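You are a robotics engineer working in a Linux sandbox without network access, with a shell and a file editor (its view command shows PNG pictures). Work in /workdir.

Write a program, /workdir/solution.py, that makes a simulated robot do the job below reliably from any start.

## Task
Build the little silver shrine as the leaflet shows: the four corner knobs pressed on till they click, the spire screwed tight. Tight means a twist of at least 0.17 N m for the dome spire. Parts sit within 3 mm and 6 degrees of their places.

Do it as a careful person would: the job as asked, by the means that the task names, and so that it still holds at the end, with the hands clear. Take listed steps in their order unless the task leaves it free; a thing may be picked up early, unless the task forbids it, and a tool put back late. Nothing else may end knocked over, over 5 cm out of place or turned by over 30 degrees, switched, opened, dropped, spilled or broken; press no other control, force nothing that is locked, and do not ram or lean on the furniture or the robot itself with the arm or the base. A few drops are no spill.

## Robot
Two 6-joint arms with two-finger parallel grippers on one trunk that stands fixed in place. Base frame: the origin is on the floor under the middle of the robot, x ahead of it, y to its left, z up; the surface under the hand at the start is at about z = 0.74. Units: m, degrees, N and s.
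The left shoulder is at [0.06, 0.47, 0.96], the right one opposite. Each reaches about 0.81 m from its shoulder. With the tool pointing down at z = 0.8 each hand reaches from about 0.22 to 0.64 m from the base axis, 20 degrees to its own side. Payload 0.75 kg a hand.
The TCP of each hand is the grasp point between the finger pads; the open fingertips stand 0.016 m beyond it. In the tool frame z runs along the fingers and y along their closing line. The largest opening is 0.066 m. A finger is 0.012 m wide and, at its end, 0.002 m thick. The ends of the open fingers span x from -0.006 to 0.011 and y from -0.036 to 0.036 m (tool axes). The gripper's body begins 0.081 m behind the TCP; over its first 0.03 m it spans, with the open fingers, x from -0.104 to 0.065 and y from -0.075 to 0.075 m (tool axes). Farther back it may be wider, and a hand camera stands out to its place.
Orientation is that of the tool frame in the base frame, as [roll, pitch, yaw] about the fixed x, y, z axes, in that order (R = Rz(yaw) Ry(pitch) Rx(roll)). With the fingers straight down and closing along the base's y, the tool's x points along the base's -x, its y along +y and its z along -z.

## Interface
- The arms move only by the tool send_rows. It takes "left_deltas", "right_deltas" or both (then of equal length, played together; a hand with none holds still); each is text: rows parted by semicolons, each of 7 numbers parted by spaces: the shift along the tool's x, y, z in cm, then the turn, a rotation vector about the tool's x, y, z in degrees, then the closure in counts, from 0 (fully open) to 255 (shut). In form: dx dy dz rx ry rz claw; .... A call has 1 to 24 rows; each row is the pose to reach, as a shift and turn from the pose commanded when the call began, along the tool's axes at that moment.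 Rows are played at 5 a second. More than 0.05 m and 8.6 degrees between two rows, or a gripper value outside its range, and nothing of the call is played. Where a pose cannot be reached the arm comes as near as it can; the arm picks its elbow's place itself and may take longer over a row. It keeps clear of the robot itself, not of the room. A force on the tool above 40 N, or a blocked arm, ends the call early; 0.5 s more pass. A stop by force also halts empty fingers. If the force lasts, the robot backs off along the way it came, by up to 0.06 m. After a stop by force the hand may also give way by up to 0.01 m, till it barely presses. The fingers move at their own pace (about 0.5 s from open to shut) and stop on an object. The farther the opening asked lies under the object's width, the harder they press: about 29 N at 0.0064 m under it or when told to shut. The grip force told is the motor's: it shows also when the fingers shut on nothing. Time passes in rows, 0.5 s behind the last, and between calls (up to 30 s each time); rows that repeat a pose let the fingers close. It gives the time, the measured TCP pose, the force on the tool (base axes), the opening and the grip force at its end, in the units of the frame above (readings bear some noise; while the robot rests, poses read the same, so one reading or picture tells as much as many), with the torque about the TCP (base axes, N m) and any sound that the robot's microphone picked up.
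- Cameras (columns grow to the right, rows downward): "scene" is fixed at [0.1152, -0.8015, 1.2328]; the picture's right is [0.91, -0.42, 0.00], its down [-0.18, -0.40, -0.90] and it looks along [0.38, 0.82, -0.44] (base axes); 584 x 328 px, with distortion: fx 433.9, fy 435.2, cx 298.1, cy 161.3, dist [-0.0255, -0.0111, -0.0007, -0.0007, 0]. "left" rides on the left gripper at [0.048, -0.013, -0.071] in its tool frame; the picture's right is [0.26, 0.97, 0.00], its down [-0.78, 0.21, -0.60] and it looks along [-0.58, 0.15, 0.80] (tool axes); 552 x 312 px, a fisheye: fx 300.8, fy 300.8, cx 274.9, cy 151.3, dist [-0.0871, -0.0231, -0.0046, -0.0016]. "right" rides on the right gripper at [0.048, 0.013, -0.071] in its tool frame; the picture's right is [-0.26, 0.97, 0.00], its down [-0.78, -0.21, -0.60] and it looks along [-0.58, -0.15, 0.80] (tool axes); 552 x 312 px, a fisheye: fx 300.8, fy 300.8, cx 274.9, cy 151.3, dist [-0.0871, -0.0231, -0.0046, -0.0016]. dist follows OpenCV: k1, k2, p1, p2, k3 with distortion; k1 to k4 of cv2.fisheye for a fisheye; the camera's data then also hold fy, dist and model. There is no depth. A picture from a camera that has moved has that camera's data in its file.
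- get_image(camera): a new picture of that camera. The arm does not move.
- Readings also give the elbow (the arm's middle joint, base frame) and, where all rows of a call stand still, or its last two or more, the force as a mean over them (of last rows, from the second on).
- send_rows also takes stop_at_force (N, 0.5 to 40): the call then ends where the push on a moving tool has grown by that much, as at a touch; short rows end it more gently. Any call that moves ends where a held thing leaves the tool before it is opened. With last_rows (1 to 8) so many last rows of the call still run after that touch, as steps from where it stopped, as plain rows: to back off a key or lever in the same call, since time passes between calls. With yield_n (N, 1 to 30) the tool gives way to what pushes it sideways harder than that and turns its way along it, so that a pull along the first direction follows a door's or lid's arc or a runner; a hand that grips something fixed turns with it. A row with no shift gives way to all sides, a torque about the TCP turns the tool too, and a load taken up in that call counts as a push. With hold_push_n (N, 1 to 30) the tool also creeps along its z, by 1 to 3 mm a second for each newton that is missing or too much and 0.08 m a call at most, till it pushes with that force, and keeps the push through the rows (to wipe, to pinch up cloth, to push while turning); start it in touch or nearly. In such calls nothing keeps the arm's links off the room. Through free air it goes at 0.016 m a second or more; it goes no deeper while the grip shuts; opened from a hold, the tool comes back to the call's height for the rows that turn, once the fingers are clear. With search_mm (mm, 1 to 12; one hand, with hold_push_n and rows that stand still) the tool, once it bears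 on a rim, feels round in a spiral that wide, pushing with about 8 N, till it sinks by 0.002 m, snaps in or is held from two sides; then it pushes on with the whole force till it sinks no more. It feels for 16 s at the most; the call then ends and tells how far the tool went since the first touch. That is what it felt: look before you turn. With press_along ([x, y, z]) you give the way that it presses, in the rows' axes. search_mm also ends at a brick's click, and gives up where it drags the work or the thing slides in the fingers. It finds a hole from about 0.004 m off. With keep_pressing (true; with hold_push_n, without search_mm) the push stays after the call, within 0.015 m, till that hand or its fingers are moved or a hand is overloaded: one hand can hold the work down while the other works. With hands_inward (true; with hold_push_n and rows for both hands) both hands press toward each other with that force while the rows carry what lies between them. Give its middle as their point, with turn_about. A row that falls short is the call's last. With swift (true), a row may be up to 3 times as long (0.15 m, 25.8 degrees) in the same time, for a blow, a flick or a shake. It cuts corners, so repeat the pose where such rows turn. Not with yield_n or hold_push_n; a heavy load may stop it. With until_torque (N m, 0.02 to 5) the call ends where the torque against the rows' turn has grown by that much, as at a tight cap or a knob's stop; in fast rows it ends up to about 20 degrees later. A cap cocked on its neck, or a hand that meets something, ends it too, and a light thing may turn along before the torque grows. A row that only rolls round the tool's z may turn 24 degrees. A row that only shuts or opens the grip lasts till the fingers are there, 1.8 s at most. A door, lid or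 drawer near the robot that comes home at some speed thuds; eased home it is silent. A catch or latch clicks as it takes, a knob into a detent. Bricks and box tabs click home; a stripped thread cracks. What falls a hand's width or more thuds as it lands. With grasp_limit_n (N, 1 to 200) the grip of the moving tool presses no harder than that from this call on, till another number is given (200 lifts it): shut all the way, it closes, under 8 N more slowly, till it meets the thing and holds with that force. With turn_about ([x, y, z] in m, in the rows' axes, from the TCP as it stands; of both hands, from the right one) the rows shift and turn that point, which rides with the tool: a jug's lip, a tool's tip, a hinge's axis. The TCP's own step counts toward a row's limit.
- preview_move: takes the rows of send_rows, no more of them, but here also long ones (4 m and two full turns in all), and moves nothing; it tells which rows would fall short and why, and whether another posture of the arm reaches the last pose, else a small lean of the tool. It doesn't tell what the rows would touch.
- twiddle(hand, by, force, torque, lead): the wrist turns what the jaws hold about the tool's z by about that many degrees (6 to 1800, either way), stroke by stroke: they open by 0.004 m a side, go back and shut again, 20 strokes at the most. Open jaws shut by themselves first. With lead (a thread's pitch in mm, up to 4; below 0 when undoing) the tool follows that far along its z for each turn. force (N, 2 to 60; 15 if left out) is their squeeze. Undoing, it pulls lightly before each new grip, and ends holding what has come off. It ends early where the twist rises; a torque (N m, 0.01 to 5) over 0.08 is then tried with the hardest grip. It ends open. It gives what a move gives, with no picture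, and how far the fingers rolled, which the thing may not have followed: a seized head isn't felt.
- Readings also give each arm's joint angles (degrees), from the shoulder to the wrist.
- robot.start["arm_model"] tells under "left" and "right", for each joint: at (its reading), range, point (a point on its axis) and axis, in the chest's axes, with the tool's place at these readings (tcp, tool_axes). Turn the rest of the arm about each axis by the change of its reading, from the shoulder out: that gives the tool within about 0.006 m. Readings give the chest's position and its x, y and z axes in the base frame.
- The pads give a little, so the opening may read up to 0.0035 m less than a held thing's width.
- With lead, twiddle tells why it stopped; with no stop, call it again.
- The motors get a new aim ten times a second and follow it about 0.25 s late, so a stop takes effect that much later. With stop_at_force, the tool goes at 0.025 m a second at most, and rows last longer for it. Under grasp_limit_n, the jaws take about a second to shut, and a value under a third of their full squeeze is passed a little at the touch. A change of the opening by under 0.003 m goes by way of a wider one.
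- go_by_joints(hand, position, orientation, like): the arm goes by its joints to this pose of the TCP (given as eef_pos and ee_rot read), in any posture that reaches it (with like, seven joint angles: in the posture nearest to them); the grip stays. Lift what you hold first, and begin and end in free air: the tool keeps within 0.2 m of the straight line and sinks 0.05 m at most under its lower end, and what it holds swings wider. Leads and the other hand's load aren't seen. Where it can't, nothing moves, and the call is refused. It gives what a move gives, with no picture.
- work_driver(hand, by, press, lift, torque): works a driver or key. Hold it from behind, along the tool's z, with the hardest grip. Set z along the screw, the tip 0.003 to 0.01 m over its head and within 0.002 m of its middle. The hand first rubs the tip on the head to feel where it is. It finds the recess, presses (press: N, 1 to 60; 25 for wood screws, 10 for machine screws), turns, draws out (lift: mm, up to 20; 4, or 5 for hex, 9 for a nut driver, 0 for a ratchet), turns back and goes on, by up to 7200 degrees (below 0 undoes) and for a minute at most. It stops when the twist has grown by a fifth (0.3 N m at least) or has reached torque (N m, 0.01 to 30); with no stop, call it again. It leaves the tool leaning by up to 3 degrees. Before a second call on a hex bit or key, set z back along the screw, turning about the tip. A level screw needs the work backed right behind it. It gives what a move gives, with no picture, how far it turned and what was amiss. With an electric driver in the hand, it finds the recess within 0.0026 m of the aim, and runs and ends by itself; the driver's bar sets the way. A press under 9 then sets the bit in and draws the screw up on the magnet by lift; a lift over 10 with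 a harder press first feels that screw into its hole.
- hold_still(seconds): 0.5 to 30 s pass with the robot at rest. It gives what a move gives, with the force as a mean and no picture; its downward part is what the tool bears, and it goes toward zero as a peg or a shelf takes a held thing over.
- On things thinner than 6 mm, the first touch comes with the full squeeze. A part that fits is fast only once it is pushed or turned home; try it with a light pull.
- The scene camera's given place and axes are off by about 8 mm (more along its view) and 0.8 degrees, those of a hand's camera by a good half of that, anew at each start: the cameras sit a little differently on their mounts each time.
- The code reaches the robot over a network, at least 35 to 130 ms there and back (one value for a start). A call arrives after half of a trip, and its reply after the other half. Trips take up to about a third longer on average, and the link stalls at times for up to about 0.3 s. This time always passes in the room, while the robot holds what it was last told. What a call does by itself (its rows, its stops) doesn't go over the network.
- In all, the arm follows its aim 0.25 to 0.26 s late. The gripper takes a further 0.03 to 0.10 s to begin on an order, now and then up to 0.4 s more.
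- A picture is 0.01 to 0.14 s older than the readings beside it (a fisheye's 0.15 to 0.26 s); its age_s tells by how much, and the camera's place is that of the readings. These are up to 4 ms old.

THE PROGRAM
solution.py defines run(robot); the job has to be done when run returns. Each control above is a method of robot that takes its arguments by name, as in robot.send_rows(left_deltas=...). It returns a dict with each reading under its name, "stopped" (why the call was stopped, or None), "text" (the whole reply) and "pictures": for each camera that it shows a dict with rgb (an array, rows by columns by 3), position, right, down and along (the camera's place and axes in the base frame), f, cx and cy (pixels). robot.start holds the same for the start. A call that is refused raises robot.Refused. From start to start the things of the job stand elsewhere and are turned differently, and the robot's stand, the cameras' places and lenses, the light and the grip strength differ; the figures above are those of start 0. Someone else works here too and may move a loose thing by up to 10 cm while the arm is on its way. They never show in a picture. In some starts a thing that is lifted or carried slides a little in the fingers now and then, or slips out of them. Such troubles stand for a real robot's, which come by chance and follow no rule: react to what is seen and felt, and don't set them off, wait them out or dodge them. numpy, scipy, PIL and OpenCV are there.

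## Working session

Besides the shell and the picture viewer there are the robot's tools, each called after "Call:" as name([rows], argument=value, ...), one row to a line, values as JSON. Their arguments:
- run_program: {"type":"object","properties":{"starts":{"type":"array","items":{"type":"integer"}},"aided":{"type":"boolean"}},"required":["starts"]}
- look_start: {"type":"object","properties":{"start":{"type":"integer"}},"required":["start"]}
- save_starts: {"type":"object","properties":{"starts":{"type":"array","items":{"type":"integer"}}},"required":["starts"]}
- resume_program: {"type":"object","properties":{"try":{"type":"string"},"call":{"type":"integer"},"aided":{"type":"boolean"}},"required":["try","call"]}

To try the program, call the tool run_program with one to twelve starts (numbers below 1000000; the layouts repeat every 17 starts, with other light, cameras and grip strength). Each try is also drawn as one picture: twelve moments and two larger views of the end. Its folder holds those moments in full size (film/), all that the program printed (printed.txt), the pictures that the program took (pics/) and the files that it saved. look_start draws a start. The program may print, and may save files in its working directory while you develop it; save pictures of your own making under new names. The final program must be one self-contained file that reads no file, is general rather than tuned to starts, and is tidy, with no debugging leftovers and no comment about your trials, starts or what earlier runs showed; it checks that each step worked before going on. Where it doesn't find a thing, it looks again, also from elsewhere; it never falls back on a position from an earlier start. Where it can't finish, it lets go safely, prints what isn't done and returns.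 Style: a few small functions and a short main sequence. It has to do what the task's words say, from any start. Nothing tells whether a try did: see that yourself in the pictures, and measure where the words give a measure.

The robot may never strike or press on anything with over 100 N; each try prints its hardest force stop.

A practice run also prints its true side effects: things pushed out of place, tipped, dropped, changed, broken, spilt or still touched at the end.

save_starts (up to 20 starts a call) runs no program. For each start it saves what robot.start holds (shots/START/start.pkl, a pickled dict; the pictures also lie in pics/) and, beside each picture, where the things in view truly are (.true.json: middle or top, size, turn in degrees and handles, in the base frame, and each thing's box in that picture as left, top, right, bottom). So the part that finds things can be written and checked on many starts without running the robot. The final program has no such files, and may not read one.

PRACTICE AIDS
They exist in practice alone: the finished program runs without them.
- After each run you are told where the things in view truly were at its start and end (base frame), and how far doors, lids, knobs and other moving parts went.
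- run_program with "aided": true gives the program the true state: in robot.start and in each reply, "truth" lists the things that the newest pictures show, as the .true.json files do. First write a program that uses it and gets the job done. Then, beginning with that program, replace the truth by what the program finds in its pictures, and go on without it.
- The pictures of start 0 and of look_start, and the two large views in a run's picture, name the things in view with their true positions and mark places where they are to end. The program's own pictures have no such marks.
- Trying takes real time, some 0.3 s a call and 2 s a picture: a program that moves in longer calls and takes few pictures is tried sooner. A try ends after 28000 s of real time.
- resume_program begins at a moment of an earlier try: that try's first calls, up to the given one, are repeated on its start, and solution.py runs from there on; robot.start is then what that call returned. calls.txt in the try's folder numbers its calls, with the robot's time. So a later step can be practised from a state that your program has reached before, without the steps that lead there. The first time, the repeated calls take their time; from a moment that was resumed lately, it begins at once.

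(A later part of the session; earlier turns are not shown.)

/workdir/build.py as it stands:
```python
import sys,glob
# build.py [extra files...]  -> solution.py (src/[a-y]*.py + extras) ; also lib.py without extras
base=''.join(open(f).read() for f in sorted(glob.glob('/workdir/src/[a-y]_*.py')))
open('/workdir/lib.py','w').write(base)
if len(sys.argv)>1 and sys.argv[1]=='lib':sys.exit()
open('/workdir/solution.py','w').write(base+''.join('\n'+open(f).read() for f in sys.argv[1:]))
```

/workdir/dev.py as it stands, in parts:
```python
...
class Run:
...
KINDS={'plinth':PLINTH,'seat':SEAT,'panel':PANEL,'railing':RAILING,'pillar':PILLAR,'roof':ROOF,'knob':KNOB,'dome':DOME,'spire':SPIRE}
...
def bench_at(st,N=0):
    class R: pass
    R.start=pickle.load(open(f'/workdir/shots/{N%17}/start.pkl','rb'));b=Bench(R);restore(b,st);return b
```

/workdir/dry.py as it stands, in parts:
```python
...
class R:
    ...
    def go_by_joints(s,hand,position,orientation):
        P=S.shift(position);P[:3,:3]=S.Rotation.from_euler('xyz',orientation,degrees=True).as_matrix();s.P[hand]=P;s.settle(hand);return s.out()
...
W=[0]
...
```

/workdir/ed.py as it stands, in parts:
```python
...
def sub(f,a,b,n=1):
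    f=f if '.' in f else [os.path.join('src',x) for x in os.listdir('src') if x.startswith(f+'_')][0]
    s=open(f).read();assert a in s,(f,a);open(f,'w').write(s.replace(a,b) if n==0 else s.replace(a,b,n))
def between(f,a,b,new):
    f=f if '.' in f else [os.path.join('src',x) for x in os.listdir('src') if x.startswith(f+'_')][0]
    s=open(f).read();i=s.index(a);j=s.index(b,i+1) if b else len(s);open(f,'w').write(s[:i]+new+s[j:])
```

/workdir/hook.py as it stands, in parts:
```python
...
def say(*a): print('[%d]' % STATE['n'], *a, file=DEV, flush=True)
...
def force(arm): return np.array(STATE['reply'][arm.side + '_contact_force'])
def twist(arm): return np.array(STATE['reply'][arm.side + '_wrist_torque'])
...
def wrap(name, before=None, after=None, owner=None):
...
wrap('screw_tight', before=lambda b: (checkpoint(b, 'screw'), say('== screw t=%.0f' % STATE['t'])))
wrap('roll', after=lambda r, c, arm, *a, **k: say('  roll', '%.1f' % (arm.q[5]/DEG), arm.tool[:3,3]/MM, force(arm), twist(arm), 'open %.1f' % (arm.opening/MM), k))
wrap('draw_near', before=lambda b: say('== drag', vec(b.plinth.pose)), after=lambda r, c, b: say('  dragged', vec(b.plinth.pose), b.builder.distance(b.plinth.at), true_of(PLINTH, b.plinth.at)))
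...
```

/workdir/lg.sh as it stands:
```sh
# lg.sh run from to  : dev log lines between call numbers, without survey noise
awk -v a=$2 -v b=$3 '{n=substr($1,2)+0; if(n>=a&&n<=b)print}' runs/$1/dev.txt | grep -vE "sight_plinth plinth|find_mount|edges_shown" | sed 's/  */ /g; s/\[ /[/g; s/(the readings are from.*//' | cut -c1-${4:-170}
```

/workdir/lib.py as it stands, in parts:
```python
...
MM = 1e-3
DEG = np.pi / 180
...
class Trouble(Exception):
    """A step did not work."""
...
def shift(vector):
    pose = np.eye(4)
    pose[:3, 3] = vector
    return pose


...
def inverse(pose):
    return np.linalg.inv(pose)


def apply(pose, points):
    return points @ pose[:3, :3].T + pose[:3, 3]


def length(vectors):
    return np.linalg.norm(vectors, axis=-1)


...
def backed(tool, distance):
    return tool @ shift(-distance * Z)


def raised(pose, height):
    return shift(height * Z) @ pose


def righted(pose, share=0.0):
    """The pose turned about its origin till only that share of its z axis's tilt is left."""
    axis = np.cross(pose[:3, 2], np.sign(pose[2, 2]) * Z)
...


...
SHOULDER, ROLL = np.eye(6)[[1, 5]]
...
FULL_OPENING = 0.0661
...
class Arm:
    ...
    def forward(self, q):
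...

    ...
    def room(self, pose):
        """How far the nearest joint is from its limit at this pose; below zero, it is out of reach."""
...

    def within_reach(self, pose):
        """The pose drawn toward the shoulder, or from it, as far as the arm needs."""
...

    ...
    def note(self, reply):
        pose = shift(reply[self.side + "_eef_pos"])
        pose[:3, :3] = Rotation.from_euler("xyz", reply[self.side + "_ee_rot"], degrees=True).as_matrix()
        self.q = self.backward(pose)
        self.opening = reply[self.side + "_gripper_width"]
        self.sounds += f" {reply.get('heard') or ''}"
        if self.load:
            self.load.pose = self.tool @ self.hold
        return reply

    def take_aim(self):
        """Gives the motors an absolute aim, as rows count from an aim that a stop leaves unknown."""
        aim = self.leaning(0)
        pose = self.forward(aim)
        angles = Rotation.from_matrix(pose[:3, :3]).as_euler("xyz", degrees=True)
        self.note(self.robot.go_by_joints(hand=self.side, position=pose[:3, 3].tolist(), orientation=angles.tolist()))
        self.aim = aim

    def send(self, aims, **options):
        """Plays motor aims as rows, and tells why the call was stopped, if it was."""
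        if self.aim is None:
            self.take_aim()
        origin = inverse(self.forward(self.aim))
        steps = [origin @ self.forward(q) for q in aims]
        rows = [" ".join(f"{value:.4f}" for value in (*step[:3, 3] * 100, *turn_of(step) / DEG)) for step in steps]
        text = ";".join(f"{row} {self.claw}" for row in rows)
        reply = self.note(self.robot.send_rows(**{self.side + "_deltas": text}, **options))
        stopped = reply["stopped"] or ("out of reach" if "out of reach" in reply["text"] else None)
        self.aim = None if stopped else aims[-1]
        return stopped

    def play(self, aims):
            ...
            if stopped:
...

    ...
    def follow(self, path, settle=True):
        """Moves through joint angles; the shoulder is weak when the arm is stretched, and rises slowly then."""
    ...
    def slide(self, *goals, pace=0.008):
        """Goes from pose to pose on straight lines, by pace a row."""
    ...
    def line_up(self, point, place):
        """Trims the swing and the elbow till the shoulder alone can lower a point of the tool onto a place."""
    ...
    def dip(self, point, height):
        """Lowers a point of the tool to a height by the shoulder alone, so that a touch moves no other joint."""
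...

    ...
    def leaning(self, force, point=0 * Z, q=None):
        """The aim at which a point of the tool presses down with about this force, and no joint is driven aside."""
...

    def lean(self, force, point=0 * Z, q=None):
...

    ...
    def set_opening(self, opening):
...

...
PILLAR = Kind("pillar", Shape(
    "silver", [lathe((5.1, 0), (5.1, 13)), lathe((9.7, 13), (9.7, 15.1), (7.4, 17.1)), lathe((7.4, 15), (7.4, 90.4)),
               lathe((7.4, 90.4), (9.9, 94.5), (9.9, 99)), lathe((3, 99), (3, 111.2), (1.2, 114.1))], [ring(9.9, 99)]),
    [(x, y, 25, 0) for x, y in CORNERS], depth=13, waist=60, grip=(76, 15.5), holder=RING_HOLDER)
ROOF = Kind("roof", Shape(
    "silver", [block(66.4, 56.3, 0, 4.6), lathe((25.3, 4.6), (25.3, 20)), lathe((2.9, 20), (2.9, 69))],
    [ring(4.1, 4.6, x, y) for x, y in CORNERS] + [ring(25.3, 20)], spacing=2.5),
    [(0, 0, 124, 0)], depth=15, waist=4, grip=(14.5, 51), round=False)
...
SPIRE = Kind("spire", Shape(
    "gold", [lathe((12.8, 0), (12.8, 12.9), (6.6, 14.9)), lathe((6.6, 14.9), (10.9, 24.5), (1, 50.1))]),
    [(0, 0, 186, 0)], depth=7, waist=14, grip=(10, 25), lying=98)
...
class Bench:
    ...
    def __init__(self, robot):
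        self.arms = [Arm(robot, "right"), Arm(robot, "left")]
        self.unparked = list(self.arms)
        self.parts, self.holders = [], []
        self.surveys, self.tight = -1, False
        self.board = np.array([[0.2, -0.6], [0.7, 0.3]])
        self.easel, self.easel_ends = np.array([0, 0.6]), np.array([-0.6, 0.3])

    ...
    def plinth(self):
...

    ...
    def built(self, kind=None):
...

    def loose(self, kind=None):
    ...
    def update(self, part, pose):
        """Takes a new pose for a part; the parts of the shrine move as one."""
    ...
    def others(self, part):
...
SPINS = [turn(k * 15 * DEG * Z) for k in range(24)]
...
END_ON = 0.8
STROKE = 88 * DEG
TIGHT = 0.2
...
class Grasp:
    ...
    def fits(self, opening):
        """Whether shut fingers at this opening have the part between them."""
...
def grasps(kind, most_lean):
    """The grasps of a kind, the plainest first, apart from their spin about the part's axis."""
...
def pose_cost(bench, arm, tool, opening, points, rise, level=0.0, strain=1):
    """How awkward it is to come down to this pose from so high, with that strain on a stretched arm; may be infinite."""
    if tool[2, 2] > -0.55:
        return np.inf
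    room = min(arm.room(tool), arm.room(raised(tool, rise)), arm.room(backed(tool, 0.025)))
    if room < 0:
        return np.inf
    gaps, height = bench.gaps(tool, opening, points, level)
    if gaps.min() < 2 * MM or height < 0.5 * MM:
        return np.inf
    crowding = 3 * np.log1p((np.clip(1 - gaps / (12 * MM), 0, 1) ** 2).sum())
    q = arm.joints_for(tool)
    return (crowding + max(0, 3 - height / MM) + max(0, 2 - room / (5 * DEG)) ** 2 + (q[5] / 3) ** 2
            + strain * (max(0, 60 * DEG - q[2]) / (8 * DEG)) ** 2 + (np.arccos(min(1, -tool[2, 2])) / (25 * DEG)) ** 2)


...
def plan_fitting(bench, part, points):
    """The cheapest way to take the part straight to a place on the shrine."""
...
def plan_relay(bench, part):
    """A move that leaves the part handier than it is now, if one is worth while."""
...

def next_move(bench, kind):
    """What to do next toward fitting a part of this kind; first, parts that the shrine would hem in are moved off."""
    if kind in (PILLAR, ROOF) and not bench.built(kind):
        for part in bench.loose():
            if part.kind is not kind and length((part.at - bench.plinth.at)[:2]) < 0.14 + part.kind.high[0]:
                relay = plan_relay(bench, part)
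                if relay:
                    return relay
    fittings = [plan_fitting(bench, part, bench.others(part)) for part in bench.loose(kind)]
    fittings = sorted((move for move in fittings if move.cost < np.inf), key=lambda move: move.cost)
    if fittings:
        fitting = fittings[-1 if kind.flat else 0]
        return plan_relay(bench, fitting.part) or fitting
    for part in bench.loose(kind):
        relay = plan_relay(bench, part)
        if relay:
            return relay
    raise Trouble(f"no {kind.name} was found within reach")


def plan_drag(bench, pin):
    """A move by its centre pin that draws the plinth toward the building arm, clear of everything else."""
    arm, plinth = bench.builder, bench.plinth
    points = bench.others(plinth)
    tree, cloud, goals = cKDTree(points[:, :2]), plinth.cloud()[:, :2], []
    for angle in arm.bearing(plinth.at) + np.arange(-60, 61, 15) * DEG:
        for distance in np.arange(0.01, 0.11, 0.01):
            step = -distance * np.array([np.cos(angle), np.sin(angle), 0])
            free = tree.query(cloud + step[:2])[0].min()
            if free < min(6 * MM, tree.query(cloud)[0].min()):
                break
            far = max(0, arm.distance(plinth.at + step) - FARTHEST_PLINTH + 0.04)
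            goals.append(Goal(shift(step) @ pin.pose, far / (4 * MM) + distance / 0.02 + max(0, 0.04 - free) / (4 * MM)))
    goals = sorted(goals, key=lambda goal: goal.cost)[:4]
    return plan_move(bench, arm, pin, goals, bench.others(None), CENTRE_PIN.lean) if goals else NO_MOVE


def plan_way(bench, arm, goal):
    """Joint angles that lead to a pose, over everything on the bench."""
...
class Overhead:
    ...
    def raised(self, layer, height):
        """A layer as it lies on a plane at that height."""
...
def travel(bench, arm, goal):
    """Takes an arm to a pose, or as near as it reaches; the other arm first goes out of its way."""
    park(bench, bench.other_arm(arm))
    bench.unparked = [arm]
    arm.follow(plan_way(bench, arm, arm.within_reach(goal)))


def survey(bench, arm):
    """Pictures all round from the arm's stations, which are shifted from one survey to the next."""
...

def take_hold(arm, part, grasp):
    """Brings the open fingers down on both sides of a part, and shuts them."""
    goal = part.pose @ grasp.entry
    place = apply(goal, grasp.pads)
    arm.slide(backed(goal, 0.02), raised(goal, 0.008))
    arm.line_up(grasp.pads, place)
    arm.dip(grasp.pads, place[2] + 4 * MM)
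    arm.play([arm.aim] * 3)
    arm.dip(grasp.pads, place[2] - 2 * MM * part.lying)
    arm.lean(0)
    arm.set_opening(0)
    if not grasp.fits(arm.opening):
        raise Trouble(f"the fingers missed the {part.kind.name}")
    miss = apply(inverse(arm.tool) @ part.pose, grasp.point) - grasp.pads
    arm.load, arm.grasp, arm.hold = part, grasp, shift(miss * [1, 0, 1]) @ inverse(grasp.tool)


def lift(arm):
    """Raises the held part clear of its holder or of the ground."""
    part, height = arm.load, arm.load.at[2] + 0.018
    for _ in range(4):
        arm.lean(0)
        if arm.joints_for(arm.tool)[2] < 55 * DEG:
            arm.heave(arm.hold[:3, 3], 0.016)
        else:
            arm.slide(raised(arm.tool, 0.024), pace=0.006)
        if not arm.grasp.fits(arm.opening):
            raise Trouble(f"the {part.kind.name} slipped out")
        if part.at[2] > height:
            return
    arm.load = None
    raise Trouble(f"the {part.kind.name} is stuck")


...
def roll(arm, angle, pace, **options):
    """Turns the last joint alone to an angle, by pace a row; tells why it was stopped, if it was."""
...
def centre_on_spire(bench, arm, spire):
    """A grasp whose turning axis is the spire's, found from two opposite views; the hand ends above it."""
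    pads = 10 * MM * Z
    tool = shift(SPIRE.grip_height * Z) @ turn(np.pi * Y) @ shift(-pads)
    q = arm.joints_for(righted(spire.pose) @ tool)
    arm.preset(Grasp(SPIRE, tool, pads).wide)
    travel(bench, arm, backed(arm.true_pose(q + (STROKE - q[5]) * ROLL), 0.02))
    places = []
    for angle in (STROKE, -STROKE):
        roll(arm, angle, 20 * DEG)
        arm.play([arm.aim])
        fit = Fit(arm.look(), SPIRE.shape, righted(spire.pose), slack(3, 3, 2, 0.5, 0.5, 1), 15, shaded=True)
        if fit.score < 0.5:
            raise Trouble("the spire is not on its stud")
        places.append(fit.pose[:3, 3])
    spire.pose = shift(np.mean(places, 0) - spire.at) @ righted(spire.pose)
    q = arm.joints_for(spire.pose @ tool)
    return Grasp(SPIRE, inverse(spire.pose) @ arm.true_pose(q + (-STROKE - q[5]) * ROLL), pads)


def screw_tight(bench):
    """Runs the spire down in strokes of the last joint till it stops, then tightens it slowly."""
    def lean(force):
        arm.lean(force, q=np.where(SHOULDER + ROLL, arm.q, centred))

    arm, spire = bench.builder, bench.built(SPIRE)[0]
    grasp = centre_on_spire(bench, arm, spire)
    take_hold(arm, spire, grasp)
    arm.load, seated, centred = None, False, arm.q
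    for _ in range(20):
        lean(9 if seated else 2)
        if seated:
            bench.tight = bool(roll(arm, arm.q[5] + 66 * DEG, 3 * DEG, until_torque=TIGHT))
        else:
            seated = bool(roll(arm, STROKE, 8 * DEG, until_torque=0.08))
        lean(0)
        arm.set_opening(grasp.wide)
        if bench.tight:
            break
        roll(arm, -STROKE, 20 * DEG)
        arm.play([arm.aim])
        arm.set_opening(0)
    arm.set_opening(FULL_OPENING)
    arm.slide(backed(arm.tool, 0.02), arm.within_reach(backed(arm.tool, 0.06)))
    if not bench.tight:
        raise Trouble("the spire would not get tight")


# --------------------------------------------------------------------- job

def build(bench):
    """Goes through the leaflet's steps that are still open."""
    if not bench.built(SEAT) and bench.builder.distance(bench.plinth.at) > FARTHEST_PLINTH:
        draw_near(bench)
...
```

```bash
cd /workdir && grep -E "^\[[0-9]+\] +(== |corner knob|loose|!!|STOCK)" runs/018_start44/dev.txt | grep -E "knob|!!|STOCK" | cut -c1-170; bash lg.sh 018_start44 386 391 150 | head -12; echo; grep -E "^\[[0-9]+\] +(== |corner knob|loose|!!|STOCK)" runs/018_start22/dev.txt | awk '{n=substr($1,2)+0; if(n<60||n>400)print}' | grep -E "knob|!!|STOCK|loose" | cut -c1-190
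```

```text
[54] STOCK t=106 cpu 56 16 board [ 256.  -468.   569.5  165. ] easel [ -0.03 646.28] [-371.    66.5]
[54]    corner knob [0.438, -0.44, 0.766] tilt 0 yaw 0 
[54]    corner knob [0.42, -0.513, 0.754] tilt 0 yaw 0 
[54]    corner knob [0.394, -0.408, 0.766] tilt 0 yaw 0 
[54]    corner knob [0.462, -0.143, 0.766] tilt 0 yaw 0 
[388] == corner knob right onto roof from [ 438. -440.  752.] to [ 363. -133.  882.] cost 6.2 skew 0 lean 0/0 t=610 cpu 3
[390] !! in see_loose Trouble('the corner knob is not where it was')
[433] STOCK t=694 cpu 12 16 board [ 254.5 -469.5  569.5  166.5] easel [ -0.04 645.83] [-371.   68.]
[433]    corner knob [0.421, -0.513, 0.754] tilt 0 yaw 0 
[433]    corner knob [0.394, -0.408, 0.766] tilt 0 yaw 0 
[433]    corner knob [0.46, -0.345, 0.766] tilt 0 yaw 0 
[433]    corner knob [0.46, -0.143, 0.766] tilt 0 yaw 0 
[433] == corner knob right onto roof from [ 460. -345.  752.] to [ 363. -133.  882.] cost 6.2 skew 0 lean 0/0 t=694 cpu 3
[465] == corner knob right onto roof from [ 421. -513.  740.] to [ 383. -225.  880.] cost 5.8 skew 0 lean 0/0 t=754 cpu 2
[501] == corner knob right onto roof from [ 394. -408.  752.] to [ 290. -147.  881.] cost 5.7 skew 0 lean 0/0 t=805 cpu 1
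[539] == corner knob right onto roof from [ 460. -142.  752.] to [ 311. -240.  882.] cost 5.8 skew 0 lean 8/8 t=857 cpu 1
[388] see_base roof 0.76 0.67 [-0.01 0.14 2.04 -0.33 0.08 0.02]
[388] see_base roof 0.75 0.67 [-0.02 0.14 0.06 -0.32 0.09 0.01]
[388] see_built roof 0.76 0.67 [-0. 0. -0. -0.02 0.01 -0.01]
[388] seated [0.337, -0.186, 0.912] TRUE [0.34, -0.185, 0.911] y-78.0 t0 TRUE [0.349, -0.182, 0.771] y102.0 t0
[388] == corner knob right onto roof from [438. -440. 752.] to [363. -133. 882.] cost 6.2 skew 0 lean 0/0 t=610 cpu 3
[390] fit_from corner knob 0.03 1.00 [0.38 0.92 0.02 0. 0. 0. ]
[390] fit_from corner knob 0.03 1.00 [0.38 0.92 0.02 0. 0. 0. ]
[390] fit_from corner knob 0.03 1.00 [0.38 0.92 0.02 0. 0. 0. ]
[390] fit_from corner knob 0.03 1.00 [0.38 0.92 0.02 0. 0. 0. ]
[390] fit_from corner knob 0.03 1.00 [-0.33 0.77 -0.05 -0. -0.01 -1.52]
[390] fit_from corner knob 0.03 1.00 [-0.18 0.61 -0.05 -0. -0. 0.45]
[390] fit_from corner knob 0.03 0.97 [-0.25 1.69 -0.05 0. -0.03 2.35]

[50] STOCK t=97 cpu 53 16 board [ 260.5 -469.5  575.5  163.5] easel [  0.21 676.87] [-297.5  135.5]
[50]    corner knob [0.266, -0.236, 0.766] tilt 0 yaw 0 
[50]    corner knob [0.268, -0.318, 0.766] tilt 0 yaw 0 
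[50]    corner knob [0.326, -0.485, 0.754] tilt 0 yaw 0 
[50]    corner knob [0.587, -0.356, 0.754] tilt 0 yaw 0 
[54]   loose [0.585, -0.182, 0.759] TRUE [0.582, -0.179, 0.759] y178.0 t35
[420] == corner knob right onto roof from [ 268. -318.  752.] to [ 440. -138.  881.] cost 7.7 skew 0 lean 0/0 t=661 cpu 3
[422]   loose [0.267, -0.319, 0.766] TRUE [0.265, -0.318, 0.765] y-105.0 t0
[454] == corner knob right onto roof from [ 326. -485.  740.] to [ 442. -212.  880.] cost 8.9 skew 0 lean 8/8 t=713 cpu 2
[457]   loose [0.326, -0.484, 0.754] TRUE [0.325, -0.483, 0.753] y19.0 t0
[494] == corner knob right onto roof from [ 266. -236.  752.] to [ 346. -139.  882.] cost 8.8 skew 0 lean 8/8 t=776 cpu 2
[497]   loose [0.266, -0.237, 0.766] TRUE [0.263, -0.235, 0.765] y2.0 t0
[534] == corner knob right onto roof from [ 587. -356.  740.] to [ 348. -214.  882.] cost 9.3 skew 0 lean 0/0 t=835 cpu 1
[536]   loose [0.594, -0.352, 0.748] TRUE [0.592, -0.349, 0.748] y110.0 t86
[536] !! in next_move Trouble('no corner knob was found within reach')
[579] STOCK t=926 cpu 11 16 board [ 259.  -469.5  574.   165. ] easel [  0.2 675.7] [-297.5  132.5]
[579]    corner knob [0.346, -0.14, 0.895] tilt 0 yaw 77 built
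[579]    corner knob [0.44, -0.137, 0.895] tilt 0 yaw 92 built
[579]    corner knob [0.442, -0.211, 0.895] tilt 0 yaw -133 built
[579]    corner knob [0.586, -0.354, 0.754] tilt 0 yaw 0 
[579] == corner knob right onto roof from [ 586. -354.  740.] to [ 348. -214.  882.] cost 9.3 skew 0 lean 0/0 t=926 cpu 1
[583]   loose [0.592, -0.352, 0.749] TRUE [0.592, -0.349, 0.748] y110.0 t86
[583] == corner knob right down from [ 579. -355.  748.] to [ 312. -446.  760.] cost 1119.6 skew 0 lean 90/16 t=945 cpu 12
[586]   loose [0.594, -0.352, 0.749] TRUE [0.592, -0.349, 0.748] y110.0 t86
[608] == corner knob right down from [ 312. -447.  760.] to [312. -36. 752.] cost 20.2 skew 0 lean 37/49 t=997 cpu 11
[611]   loose [0.323, -0.44, 0.76] TRUE [0.322, -0.438, 0.76] y139.0 t86
[633] == corner knob right onto roof from [313. -39. 752.] to [ 348. -214.  882.] cost 5.5 skew 0 lean 0/0 t=1052 cpu 1
[635]   loose [0.311, -0.038, 0.765] TRUE [0.308, -0.036, 0.765] y121.0 t0
[669]   loose [0.32, 0.032, 0.77] TRUE [0.316, 0.034, 0.771] y170.0 t0
[719]   loose [0.282, -0.085, 0.777] TRUE [0.278, -0.083, 0.777] y40.0 t0
```

```bash
cd /workdir && cat ed.py | head -30; cat > e9.py <<'E'
from ed import *
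sub('d','''        self.opening = reply[self.side + "_gripper_width"]
''','''        self.angles, self.opening = reply[self.side + "_joint angles"], reply[self.side + "_gripper_width"]
''')
between('d','    def take_aim(self):','    def send(','''    def take_aim(self):
        """Gives the motors an absolute aim, as rows count from one that slowly drifts and that a stop leaves unknown."""
        aim = self.leaning(0) if self.aim is None else self.aim
        pose = self.forward(aim)
        angles = Rotation.from_matrix(pose[:3, :3]).as_euler("xyz", degrees=True)
        self.aim = None
        self.note(self.robot.go_by_joints(hand=self.side, position=pose[:3, 3].tolist(), orientation=angles.tolist(),
                                          like=list(self.angles)))
        self.aim = aim

''')
E
cat l4.py | head -30; sed -n 1,60p dry.py | cut -c1-220
```

```text
import os;os.chdir('/workdir')
def sub(f,a,b,n=1):
    f=f if '.' in f else [os.path.join('src',x) for x in os.listdir('src') if x.startswith(f+'_')][0]
    s=open(f).read();assert a in s,(f,a);open(f,'w').write(s.replace(a,b) if n==0 else s.replace(a,b,n))
def between(f,a,b,new):
    f=f if '.' in f else [os.path.join('src',x) for x in os.listdir('src') if x.startswith(f+'_')][0]
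    s=open(f).read();i=s.index(a);j=s.index(b,i+1) if b else len(s);open(f,'w').write(s[:i]+new+s[j:])
# plan chains for the lying knobs and spires, from real checkpoints
from dev import *
import sys
def chain_(b,k):
    for _ in range(4):
        t0=time.time()
        try:m=next_move(b,k.kind)
        except Trouble as e:print('    ',e);return
        T=m.part.pose@m.grasp.tool
        print('    ',m.arm.side,(m.part.at/MM).round(),'->',(m.goal.pose[:3,3]/MM).round(),'up' if m.goal.pose[2,2]>.5 else 'lying yaw %.0f'%(np.arctan2(m.goal.pose[1,2],m.goal.pose[0,2])/DEG),'cost %.1f lean %.0f tilt %.0f depth %.1f'%(m.cost,np.arccos(-m.grasp.tool[2,2])/DEG,np.arccos(-T[2,2])/DEG,m.grasp.pads[2]/MM),'%.0fs'%(time.time()-t0),flush=True)
        if m.goal.base:return
        m.part.pose=m.goal.pose
for s,n,kind in [(int(a.split(':')[0]),int(a.split(':')[1]),KINDS[a.split(':')[2]]) for a in sys.argv[1:]]:
    R=Run('016_start%d'%s);b=bench_at([l for l in R.L if l['call']=='tag' and 'state' in l and l['n']<=n][-1]['state'],s)
    find_furniture([Overhead(R.pic(n)) for n in sorted(R.P) if n<=55],b)
    k=[p for p in b.loose(kind) if p.lying][-1 if s!=5 else 0]
    for K in LEAFLET[:LEAFLET.index(kind)+1]:
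        for p in b.loose(K):
            if p is not k and len(b.open_places(K))>(K is kind):p.place=b.open_places(K)[0];p.pose=b.plinth.pose@p.place
    print(s,kind.name,(k.at/MM).round(),k.pose[:3,2]);chain_(b,k)
# kinematic dry run of the planner with true places: no physics, no vision
import sys,pickle,numpy as np,os,time
N=int(sys.argv[1]);os.makedirs('/tmp/d%d'%N,exist_ok=True);os.chdir('/tmp/d%d'%N)
sys.path.insert(0,'/workdir');import solution as S
from dev import truth
class R:
    class Refused(Exception):pass
    def __init__(s,n):
        s.start=pickle.load(open(f'/workdir/shots/{n}/start.pkl','rb'));s.r={k:v for k,v in s.start.items() if k not in('pictures',)};s.P={};s.t=0
        s.A={h:S.Arm(s,h) for h in('left','right')};s.P={h:a.forward(a.q) for h,a in s.A.items()};s.Q={h:a.q for h,a in s.A.items()};s.heard=None
    def settle(s,h):
        a=s.A[h];aim=a.backward(s.P[h]);sag,fr=a.bands(s.Q[h]);s.Q[h]=np.clip(s.Q[h],aim+sag-fr,aim+sag+fr)
    def out(s):
        for h in s.P:
            P=s.A[h].forward(s.Q[h]);s.r[h+'_eef_pos']=P[:3,3].tolist();s.r[h+'_ee_rot']=S.Rotation.from_matrix(P[:3,:3]).as_euler('xyz',degrees=True).tolist()
        s.t+=.7;h,s.heard=s.heard,None;return dict(s.r,text='',stopped=None,time_s=s.t,heard=h)
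    def go_by_joints(s,hand,position,orientation):
        P=S.shift(position);P[:3,:3]=S.Rotation.from_euler('xyz',orientation,degrees=True).as_matrix();s.P[hand]=P;s.settle(hand);return s.out()
    def send_rows(s,**kw):
        for h in s.P:
            if h+'_deltas' in kw:
                rows=np.array([r.split() for r in kw[h+'_deltas'].split(';')],float);assert len(rows)<=24;P0=prev=s.P[h];s.t+=.2*len(rows)
                for r in rows:
                    P=P0@S.shift(r[:3]/100)@S.turn(r[3:6]*S.DEG);e=S.step_to(prev,P);assert S.length(e[:3])<.05 and S.length(e[3:])<(24 if S.length(e[:3])<1e-5 else 8.6)*S.DEG,e;prev=P
                    if s.A[h].room(P)<-.08:print('LIMIT',S.STATE['n'],h,s.A[h].backward(P)/S.DEG)
                    s.P[h]=P;s.settle(h)
                s.r[h+'_gripper_width']=.0661*(1-r[6]/255) if r[6]<255 else W[0]-.001
        o=s.out()
        if 'until_torque' in kw:o['stopped']='twist'
        return o
    def get_image(s,camera):return dict(pictures={},text='')
W=[0]
class F:
    def __init__(s,p,shape,guess,*a,**k):s.pose,s.score,s.seen=guess,.9,1
S.Fit=F;S.Arm.look=lambda a:None;S.see_loose=lambda *a:None;_p=S.take_hold
def pk(a,part,g):W[0]=part.kind.width;return _p(a,part,g)
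S.take_hold=pk
def clk(a,c):a.sounds+=' snap';return True
S.click=clk;_l=S.Arm.lean;S.Arm.lean=lambda a,f,*r,**k:_l(a,0,*r,**k)
def stock(b):
    if b.parts:raise SystemExit('second stock')
    for t in truth(N):
        k=S.KINDS[t['name'].split()[-1]]
        P=S.shift(t['centre'])@S.turn(t['yaw']*S.DEG*S.Z)@S.turn(t['tilt']*S.DEG*S.Y)@S.shift(-t['size'][2]/2*S.Z)
        if k is S.PLINTH:P=P@S.shift([0,.009,0])
        b.parts.append(S.Part(k,P,np.eye(4) if k is S.PLINTH else None))
    c=np.mean([p.at[:2] for p in b.loose(S.PILLAR)],0)+[.055,.17];b.board=np.array([c-[.16,.32],c+[.16,.32]]);b.easel=np.array([0,max(c[0]+.185,max(p.at[0] for p in b.parts)+.03)])
    b.holders=[S.Part(p.kind.holder,p.pose) for p in b.parts if p.kind.holder]
    b.surveys=0
    for a in b.arms:S.survey(b,a);list(S.circle(b,a,b.plinth.at+.02*S.Z))
S.take_stock=stock;S.sight_plinth=lambda p,g:(g[0],[])
r=R(N);S.run(r)
```

```bash
cd /workdir && export OMP_NUM_THREADS=1 && cat > e9.py <<'E'
from ed import *
sub('d','''        self.opening = reply[self.side + "_gripper_width"]
''','''        self.angles, self.opening = reply[self.side + "_joint angles"], reply[self.side + "_gripper_width"]
''')
between('d','    def take_aim(self):','    def send(','''    def take_aim(self):
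        """Gives the motors an absolute aim, as rows count from one that slowly drifts and that a stop leaves unknown."""
        aim = self.leaning(0) if self.aim is None else self.aim
        pose = self.forward(aim)
        angles = Rotation.from_matrix(pose[:3, :3]).as_euler("xyz", degrees=True)
        self.note(self.robot.go_by_joints(hand=self.side, position=pose[:3, 3].tolist(), orientation=angles.tolist(),
                                          like=list(self.angles)))
        self.aim = aim

''')
sub('j','''    arm.follow(plan_way(bench, arm, arm.within_reach(goal)))
''','''    arm.follow(plan_way(bench, arm, arm.within_reach(goal)))
    with suppress(arm.robot.Refused):
        arm.take_aim()
''')
between('k','def take_hold(','def lift(','''def straddle(arm, part, grasp):
    """Brings the open fingers down on both sides of a part."""
    goal = part.pose @ grasp.entry
    place = apply(goal, grasp.pads)
    arm.slide(backed(goal, 0.02), raised(goal, 0.008))
    arm.line_up(grasp.pads, place)
    arm.dip(grasp.pads, place[2] + 4 * MM)
    arm.play([arm.aim] * 3)
    arm.dip(grasp.pads, place[2] - 2 * MM * part.lying)
    arm.lean(0)


def shut(arm, grasp):
    arm.set_opening(0)
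    if not grasp.fits(arm.opening):
        raise Trouble(f"the fingers missed the {grasp.kind.name}")


def take_hold(arm, part, grasp):
    straddle(arm, part, grasp)
    shut(arm, grasp)
    miss = apply(inverse(arm.tool) @ part.pose, grasp.point) - grasp.pads
    arm.load, arm.grasp, arm.hold = part, grasp, shift(miss * [1, 0, 1]) @ inverse(grasp.tool)


''')
sub('k','''    spire.pose = shift(np.mean(places, 0) - spire.at) @ righted(spire.pose)
''','''    spire.pose = shift((np.mean(places, 0) - spire.at) * [1, 1, 0]) @ righted(spire.pose)
''')
between('k','def screw_tight(',None,'''def screw_tight(bench):
    """Runs the spire down in strokes of the last joint till it stops, then tightens it slowly.

    Off the spire's axis the hand would sway the shrine; too low, it would rub on the dome and feel a false twist.
    """
    def miss():
        return apply(arm.tool, grasp.pads) - apply(spire.pose, grasp.point)

    arm, spire = bench.builder, bench.built(SPIRE)[0]
    grasp, seated = centre_on_spire(bench, arm, spire), False
    for _ in range(16):
        for _ in range(3):
            arm.take_aim()
            if length(miss()[:2]) < 1.2 * MM and -3 * MM < miss()[2] < 1.5 * MM:
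                break
            straddle(arm, spire, grasp)
        centred = arm.q
        shut(arm, grasp)
        arm.lean(9 if seated else 2, q=centred)
        if seated:
            bench.tight = bool(roll(arm, arm.q[5] + 66 * DEG, 3 * DEG, until_torque=TIGHT)) and miss()[2] > -5 * MM
        else:
            seated = bool(roll(arm, STROKE, 8 * DEG, until_torque=0.08))
        arm.lean(0, q=np.where(SHOULDER + ROLL, arm.q, centred))
        arm.set_opening(grasp.wide)
        if bench.tight:
            break
        roll(arm, -STROKE, 20 * DEG)
    arm.set_opening(FULL_OPENING)
    arm.slide(backed(arm.tool, 0.02), arm.within_reach(backed(arm.tool, 0.06)))
    if not bench.tight:
        raise Trouble("the spire would not get tight")
''')
sub('dry.py','def go_by_joints(s,hand,position,orientation):','def go_by_joints(s,hand,position,orientation,like=None):')
sub('dry.py','''_p=S.take_hold
def pk(a,part,g):W[0]=part.kind.width;return _p(a,part,g)
S.take_hold=pk''','''_p=S.straddle
def pk(a,part,g):W[0]=part.kind.width;return _p(a,part,g)
S.straddle=pk''')
E
python3 e9.py && python3 build.py lib && cat > l5.py <<'E'
# why no plan? run call kind
from dev import *
import sys,lib
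R=Run(sys.argv[1]);n=int(sys.argv[2]);kind=KINDS[sys.argv[3]]
b=bench_at([l for l in R.L if l['call']=='tag' and 'state' in l and l['n']<=n][-1]['state'],int(sys.argv[1].split('start')[1])%17)
for k in b.loose(kind):
    print((k.at/MM).round(),k.pose[:3,2],b.board.ravel(),b.easel,b.easel_ends);pts=b.others(k)
    for arm in b.arms[:1]:
        out=[]
        for g in grasps(kind,np.pi):
            for s in range(24):
                tool=k.pose@SPINS[s]@g.entry
                if tool[2,2]>-.55:continue
                gaps,h=b.gaps(tool,g.wide,pts);room=min(arm.room(tool),arm.room(raised(tool,.025)),arm.room(backed(tool,.025)))
                end=abs(k.pose[:3,2]@tool[:3,:3]@arm.sight)
                if room>-5*DEG and h>-3*MM:out.append((min(gaps.min()/MM-2,h/MM-.5,room/DEG,(END_ON-end)*20),np.arccos(-g.tool[2,2])/DEG*np.sign(g.tool[0,2]),s,g.pads[2]/MM,gaps[:-2*40].min()/MM,gaps.min()/MM,h/MM,room/DEG,end,np.arccos(-tool[2,2])/DEG))
        for o in sorted(out)[::-1][:12]:print('  margin %.1f lean %.0f spin %d depth %.1f gap %.1f all %.1f h %.1f room %.0f end %.2f tilt %.0f'%o)
E
grep -n "def bench_at" -A8 dev.py; python3 l5.py 018_start22 536 knob; python3 l5.py 018_start22 583 knob
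```

```text
62:def bench_at(st,N=0):
63-    class R: pass
64-    R.start=pickle.load(open(f'/workdir/shots/{N%17}/start.pkl','rb'));b=Bench(R);restore(b,st);return b
[ 587. -356.  740.] [0. 0. 1.] [ 0.26 -0.47  0.58  0.16] [0.21 0.68] [-0.3   0.14]
  margin 1.0 lean 16 spin 0 depth 13.5 gap 4.1 all 4.1 h 6.7 room 25 end 0.75 tilt 16
  margin 0.9 lean 24 spin 0 depth 13.5 gap 2.9 all 2.9 h 5.8 room 13 end 0.65 tilt 24
  margin -0.5 lean 31 spin 0 depth 13.5 gap 1.5 all 1.5 h 4.9 room 3 end 0.56 tilt 31
  margin -0.7 lean 8 spin 12 depth 13.5 gap 6.6 all 6.6 h 7.7 room 0 end 0.83 tilt 8
  margin -0.7 lean 8 spin 0 depth 13.5 gap 5.0 all 5.0 h 7.7 room 21 end 0.83 tilt 8
  margin -1.2 lean 31 spin 0 depth 10.0 gap 0.8 all 0.8 h 1.9 room 3 end 0.56 tilt 31
  margin -1.8 lean 37 spin 0 depth 13.5 gap 0.2 all 0.2 h 4.2 room -2 end 0.47 tilt 37
  margin -2.0 lean 0 spin 12 depth 13.5 gap 6.0 all 6.0 h 8.5 room 1 end 0.90 tilt 0
  margin -2.0 lean 0 spin 11 depth 13.5 gap 1.7 all 1.7 h 8.5 room 16 end 0.90 tilt 0
  margin -2.0 lean 0 spin 0 depth 13.5 gap 5.6 all 5.6 h 8.5 room 16 end 0.90 tilt 0
  margin -2.5 lean 37 spin 0 depth 10.0 gap -0.5 all -0.5 h 1.4 room -2 end 0.47 tilt 37
  margin -2.5 lean 43 spin 2 depth 10.0 gap -0.5 all -0.5 h 0.9 room 5 end 0.37 tilt 43
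[ 579. -355.  748.] [0.96 0.27 0.08] [ 0.26 -0.47  0.57  0.17] [0.2  0.68] [-0.3   0.13]
  margin 0.0 lean -90 spin 13 depth 13.5 gap 2.0 all 2.0 h 0.7 room 6 end 0.42 tilt 16
  margin -1.4 lean -76 spin 13 depth 13.5 gap 2.5 all 2.5 h -0.9 room 0 end 0.63 tilt 18
  margin -1.6 lean 76 spin 1 depth 13.5 gap 1.3 all 1.3 h -1.1 room 4 end 0.19 tilt 18
  margin -3.0 lean 90 spin 1 depth 13.5 gap 1.1 all 1.1 h -2.5 room 17 end 0.42 tilt 16
  margin -3.1 lean -90 spin 13 depth 10.0 gap 0.8 all 0.8 h -2.6 room 6 end 0.42 tilt 16
  margin -4.4 lean -90 spin 11 depth 13.5 gap -2.4 all -2.4 h 0.8 room 1 end 0.42 tilt 16
  margin -4.7 lean 90 spin 23 depth 10.0 gap -2.7 all -2.7 h -2.6 room 18 end 0.42 tilt 16
  margin -5.0 lean -90 spin 11 depth 10.0 gap -3.0 all -3.0 h -2.5 room 1 end 0.42 tilt 16
  margin -11.0 lean -76 spin 11 depth 10.0 gap -9.0 all -9.0 h -3.0 room -3 end 0.63 tilt 17
  margin -12.0 lean -76 spin 11 depth 13.5 gap -10.0 all -10.0 h 0.4 room -3 end 0.63 tilt 17
```

```bash
cd /workdir && export OMP_NUM_THREADS=1 && cat > e9.py <<'E'
from ed import *
sub('h','''    if gaps.min() < 2 * MM or height < 0.5 * MM:
''','''    if min(gaps.min() - 2 * MM, height - 0.5 * MM) < -bench.leeway:
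''')
between('h','def next_move(','def plan_drag(','''def clearing_move(bench, kind):
    """Before the shrine grows higher, a move that takes off a part which it would hem in."""
    if kind not in (PILLAR, ROOF) or bench.built(kind):
        return None
    near = [part for part in bench.loose()
            if part.kind is not kind and length((part.at - bench.plinth.at)[:2]) < 0.14 + part.kind.high[0]]
    return next(filter(None, (plan_relay(bench, part) for part in near)), None)


def fitting_move(bench, kind):
    """A move that fits a part of this kind, or that makes one handier."""
    fittings = [plan_fitting(bench, part, bench.others(part)) for part in bench.loose(kind)]
    fittings = sorted((move for move in fittings if move.cost < np.inf), key=lambda move: move.cost)
    if fittings:
        fitting = fittings[-1 if kind.flat else 0]
        return plan_relay(bench, fitting.part) or fitting
    return next(filter(None, (plan_relay(bench, part) for part in bench.loose(kind))), None)


def next_move(bench, kind):
    """What to do next toward fitting a part of this kind; if need be, the hand may pass closer to other things."""
    for leeway in (0, 1.5 * MM, 3 * MM):
        bench.leeway = leeway
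        move = clearing_move(bench, kind) or fitting_move(bench, kind)
        if move:
            return move
    raise Trouble(f"no {kind.name} was found within reach")


''')
sub('g','self.surveys, self.tight = -1, False','self.surveys, self.leeway, self.tight = -1, 0, False')
sub('hook.py','''wrap('roll', after''','''def _measure(r, c, b):
    def yaw(k): return [t['yaw'] for t in STATE['reply'].get('truth', []) if k in t['name']][:1]
    if not MEASURE: return
    arm = b.builder; spire, grasp = STATE['screw']; say('== measure')
    for _ in range(3):
        straddle(arm, spire, grasp); m = apply(arm.tool, grasp.pads) - apply(spire.pose, grasp.point)
        if length(m[:2]) < 1.2*MM and -3*MM < m[2] < 1.5*MM: break
    arm.set_opening(0); arm.lean(9); q0 = arm.q[5]
    for k in range(14):
        arm.play([arm.aim + 1.0 * DEG * ROLL] * 3)
        say('  step %d q5 %.1f lag %.2f tz %.2f Fz %.1f' % (k, (arm.q[5] - q0) / DEG, (arm.aim - arm.q)[5] / DEG, twist(arm)[2], force(arm)[2]), yaw('spire'), yaw('roof'))
        if twist(arm)[2] > .3: break
    arm.lean(0); arm.set_opening(FULL_OPENING); arm.slide(backed(arm.tool, 0.02), arm.within_reach(backed(arm.tool, 0.06)))
MEASURE = True
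wrap('centre_on_spire', after=lambda r, c, b, arm, spire: STATE.update(screw=(spire, r)))
wrap('screw_tight', after=_measure)
wrap('straddle', after=lambda r, c, arm, part, g: say('  straddled', (apply(arm.tool, g.pads) - apply(part.pose @ g.entry, g.pads))/MM))
wrap('roll', after''')
E
python3 e9.py && python3 build.py hook.py && timeout 500 python3 dry.py 1 2>&1 | tail -5; tail -50 /tmp/d1/dev.txt | cut -c1-170
```

```text
The shrine is built.
cpu 56 calls 635 t 1044.9000000000065
[515]   shut 24.0 [-0.56  0.69 -1.95  0.81  0.67 -0.  ] [ 0.6 -1.1  1. ]
[517]   lifted [-0.2   0.88 23.97  0.81  0.67 -0.  ]
[517]   held at [3.23 0.   8.08] open 24.0
[519]   held at [3.23 0.   8.08] open 24.0
[526] == spire right down from [312.  10. 766.] to [313.   8. 752.] cost 22.4 skew 0 lean 48/50 t=864 cpu 8
[538]   straddled [-0.59 -0.57 -1.99]
[539]   shut 24.0 [-0.53 -0.51 -1.99 -0.5   0.52 -0.  ] [ 0.6 -0.4 -1. ]
[541]   lifted [-0.58 -0.58 24.01 -0.5   0.52  0.01]
[541]   held at [ 4.02  0.   12.2 ] open 24.0
[544]   held at [ 4.02  0.   12.2 ] open 24.0
[551] == spire right onto roof from [311.   6. 752.] to [ 396. -235.  938.] cost 2.1 skew 0 lean 0/0 t=910 cpu 1
[562]   straddled [ 0.06 -0.1   0.01]
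[563]   shut 24.0 [ 0.11  0.01 -0.02 -0.47  0.22  0.01] [ 0.6 -0.4 -1. ]
[565]   lifted [ 0.05 -0.13 24.   -0.47  0.22  0.01]
[565]   held at [ 2.44 -0.   13.51] open 24.0
[567]   held at [ 2.44 -0.   13.51] open 24.0
[568]   held at [ 2.44 -0.   13.51] open 24.0
[568]     start [ 0.06 -0.09 16.  ] [-0.02 -0.02  0.01] [ 0.6 -0.4 -1. ]
[568]     line_up [ 0.06 -0.09 16.  ] [-0.02 -0.02  0.01] [ 0.6 -0.4 -1. ]
[572]     dip [-0.26 -0.32  3.  ] [-1.07  1.47  0.01] [ 0.6 -0.4 -1. ]
[573]     feel_down [-0.26 -0.32  1.  ] [-1.07  1.47  0.01] [ 0.6 -0.4 -1. ]
[574]     lean [-0.26 -0.32  1.  ] [-1.07  1.47  0.01] [ 0.6 -0.4 -1. ]
[574]   sink True
[577]   seated [0.396, -0.235, 0.963]  
[577] == screw t=951
[580]   roll 88.0 [ 395.48 -234.43  978.2 ] [ 0.6 -0.4 -1. ] [-0.02  0.03  0.01] open 41.0 {}
[582]   roll -87.8 [ 395.48 -234.43  978.2 ] [ 0.6 -0.4 -1. ] [-0.02  0.03  0.01] open 41.0 {}
[591]   straddled [-0.13 -0.09 -0.01]
[595]       # send_rows twist []
[595]   roll 87.9 [ 395.7  -234.67  957.99] [ 0.6 -0.4 -1. ] [-0.02  0.03  0.01] open 24.0 {'until_torque': 0.08}
[599]   roll -87.8 [ 395.7  -234.67  957.99] [ 0.6 -0.4 -1. ] [-0.02  0.03  0.01] open 41.0 {}
[603]       # send_rows twist []
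[603]   roll -22.0 [ 395.7  -234.67  957.99] [ 0.6 -0.4 -1. ] [-0.02  0.03  0.01] open 24.0 {'until_torque': 0.2}
[608] == measure
[615]   straddled [-0.13 -0.09 -0.01]
[618]   step 0 q5 0.8 lag 0.15 tz 0.01 Fz -1.0 [] []
[619]   step 1 q5 1.8 lag 0.15 tz 0.01 Fz -1.0 [] []
[620]   step 2 q5 2.8 lag 0.15 tz 0.01 Fz -1.0 [] []
[621]   step 3 q5 3.8 lag 0.15 tz 0.01 Fz -1.0 [] []
[622]   step 4 q5 4.8 lag 0.15 tz 0.01 Fz -1.0 [] []
[623]   step 5 q5 5.8 lag 0.15 tz 0.01 Fz -1.0 [] []
[624]   step 6 q5 6.8 lag 0.15 tz 0.01 Fz -1.0 [] []
[625]   step 7 q5 7.8 lag 0.15 tz 0.01 Fz -1.0 [] []
[626]   step 8 q5 8.8 lag 0.15 tz 0.01 Fz -1.0 [] []
[627]   step 9 q5 9.8 lag 0.15 tz 0.01 Fz -1.0 [] []
[628]   step 10 q5 10.8 lag 0.15 tz 0.01 Fz -1.0 [] []
[629]   step 11 q5 11.8 lag 0.15 tz 0.01 Fz -1.0 [] []
[630]   step 12 q5 12.8 lag 0.15 tz 0.01 Fz -1.0 [] []
[631]   step 13 q5 13.8 lag 0.15 tz 0.01 Fz -1.0 [] []
[635] END t=1045
```

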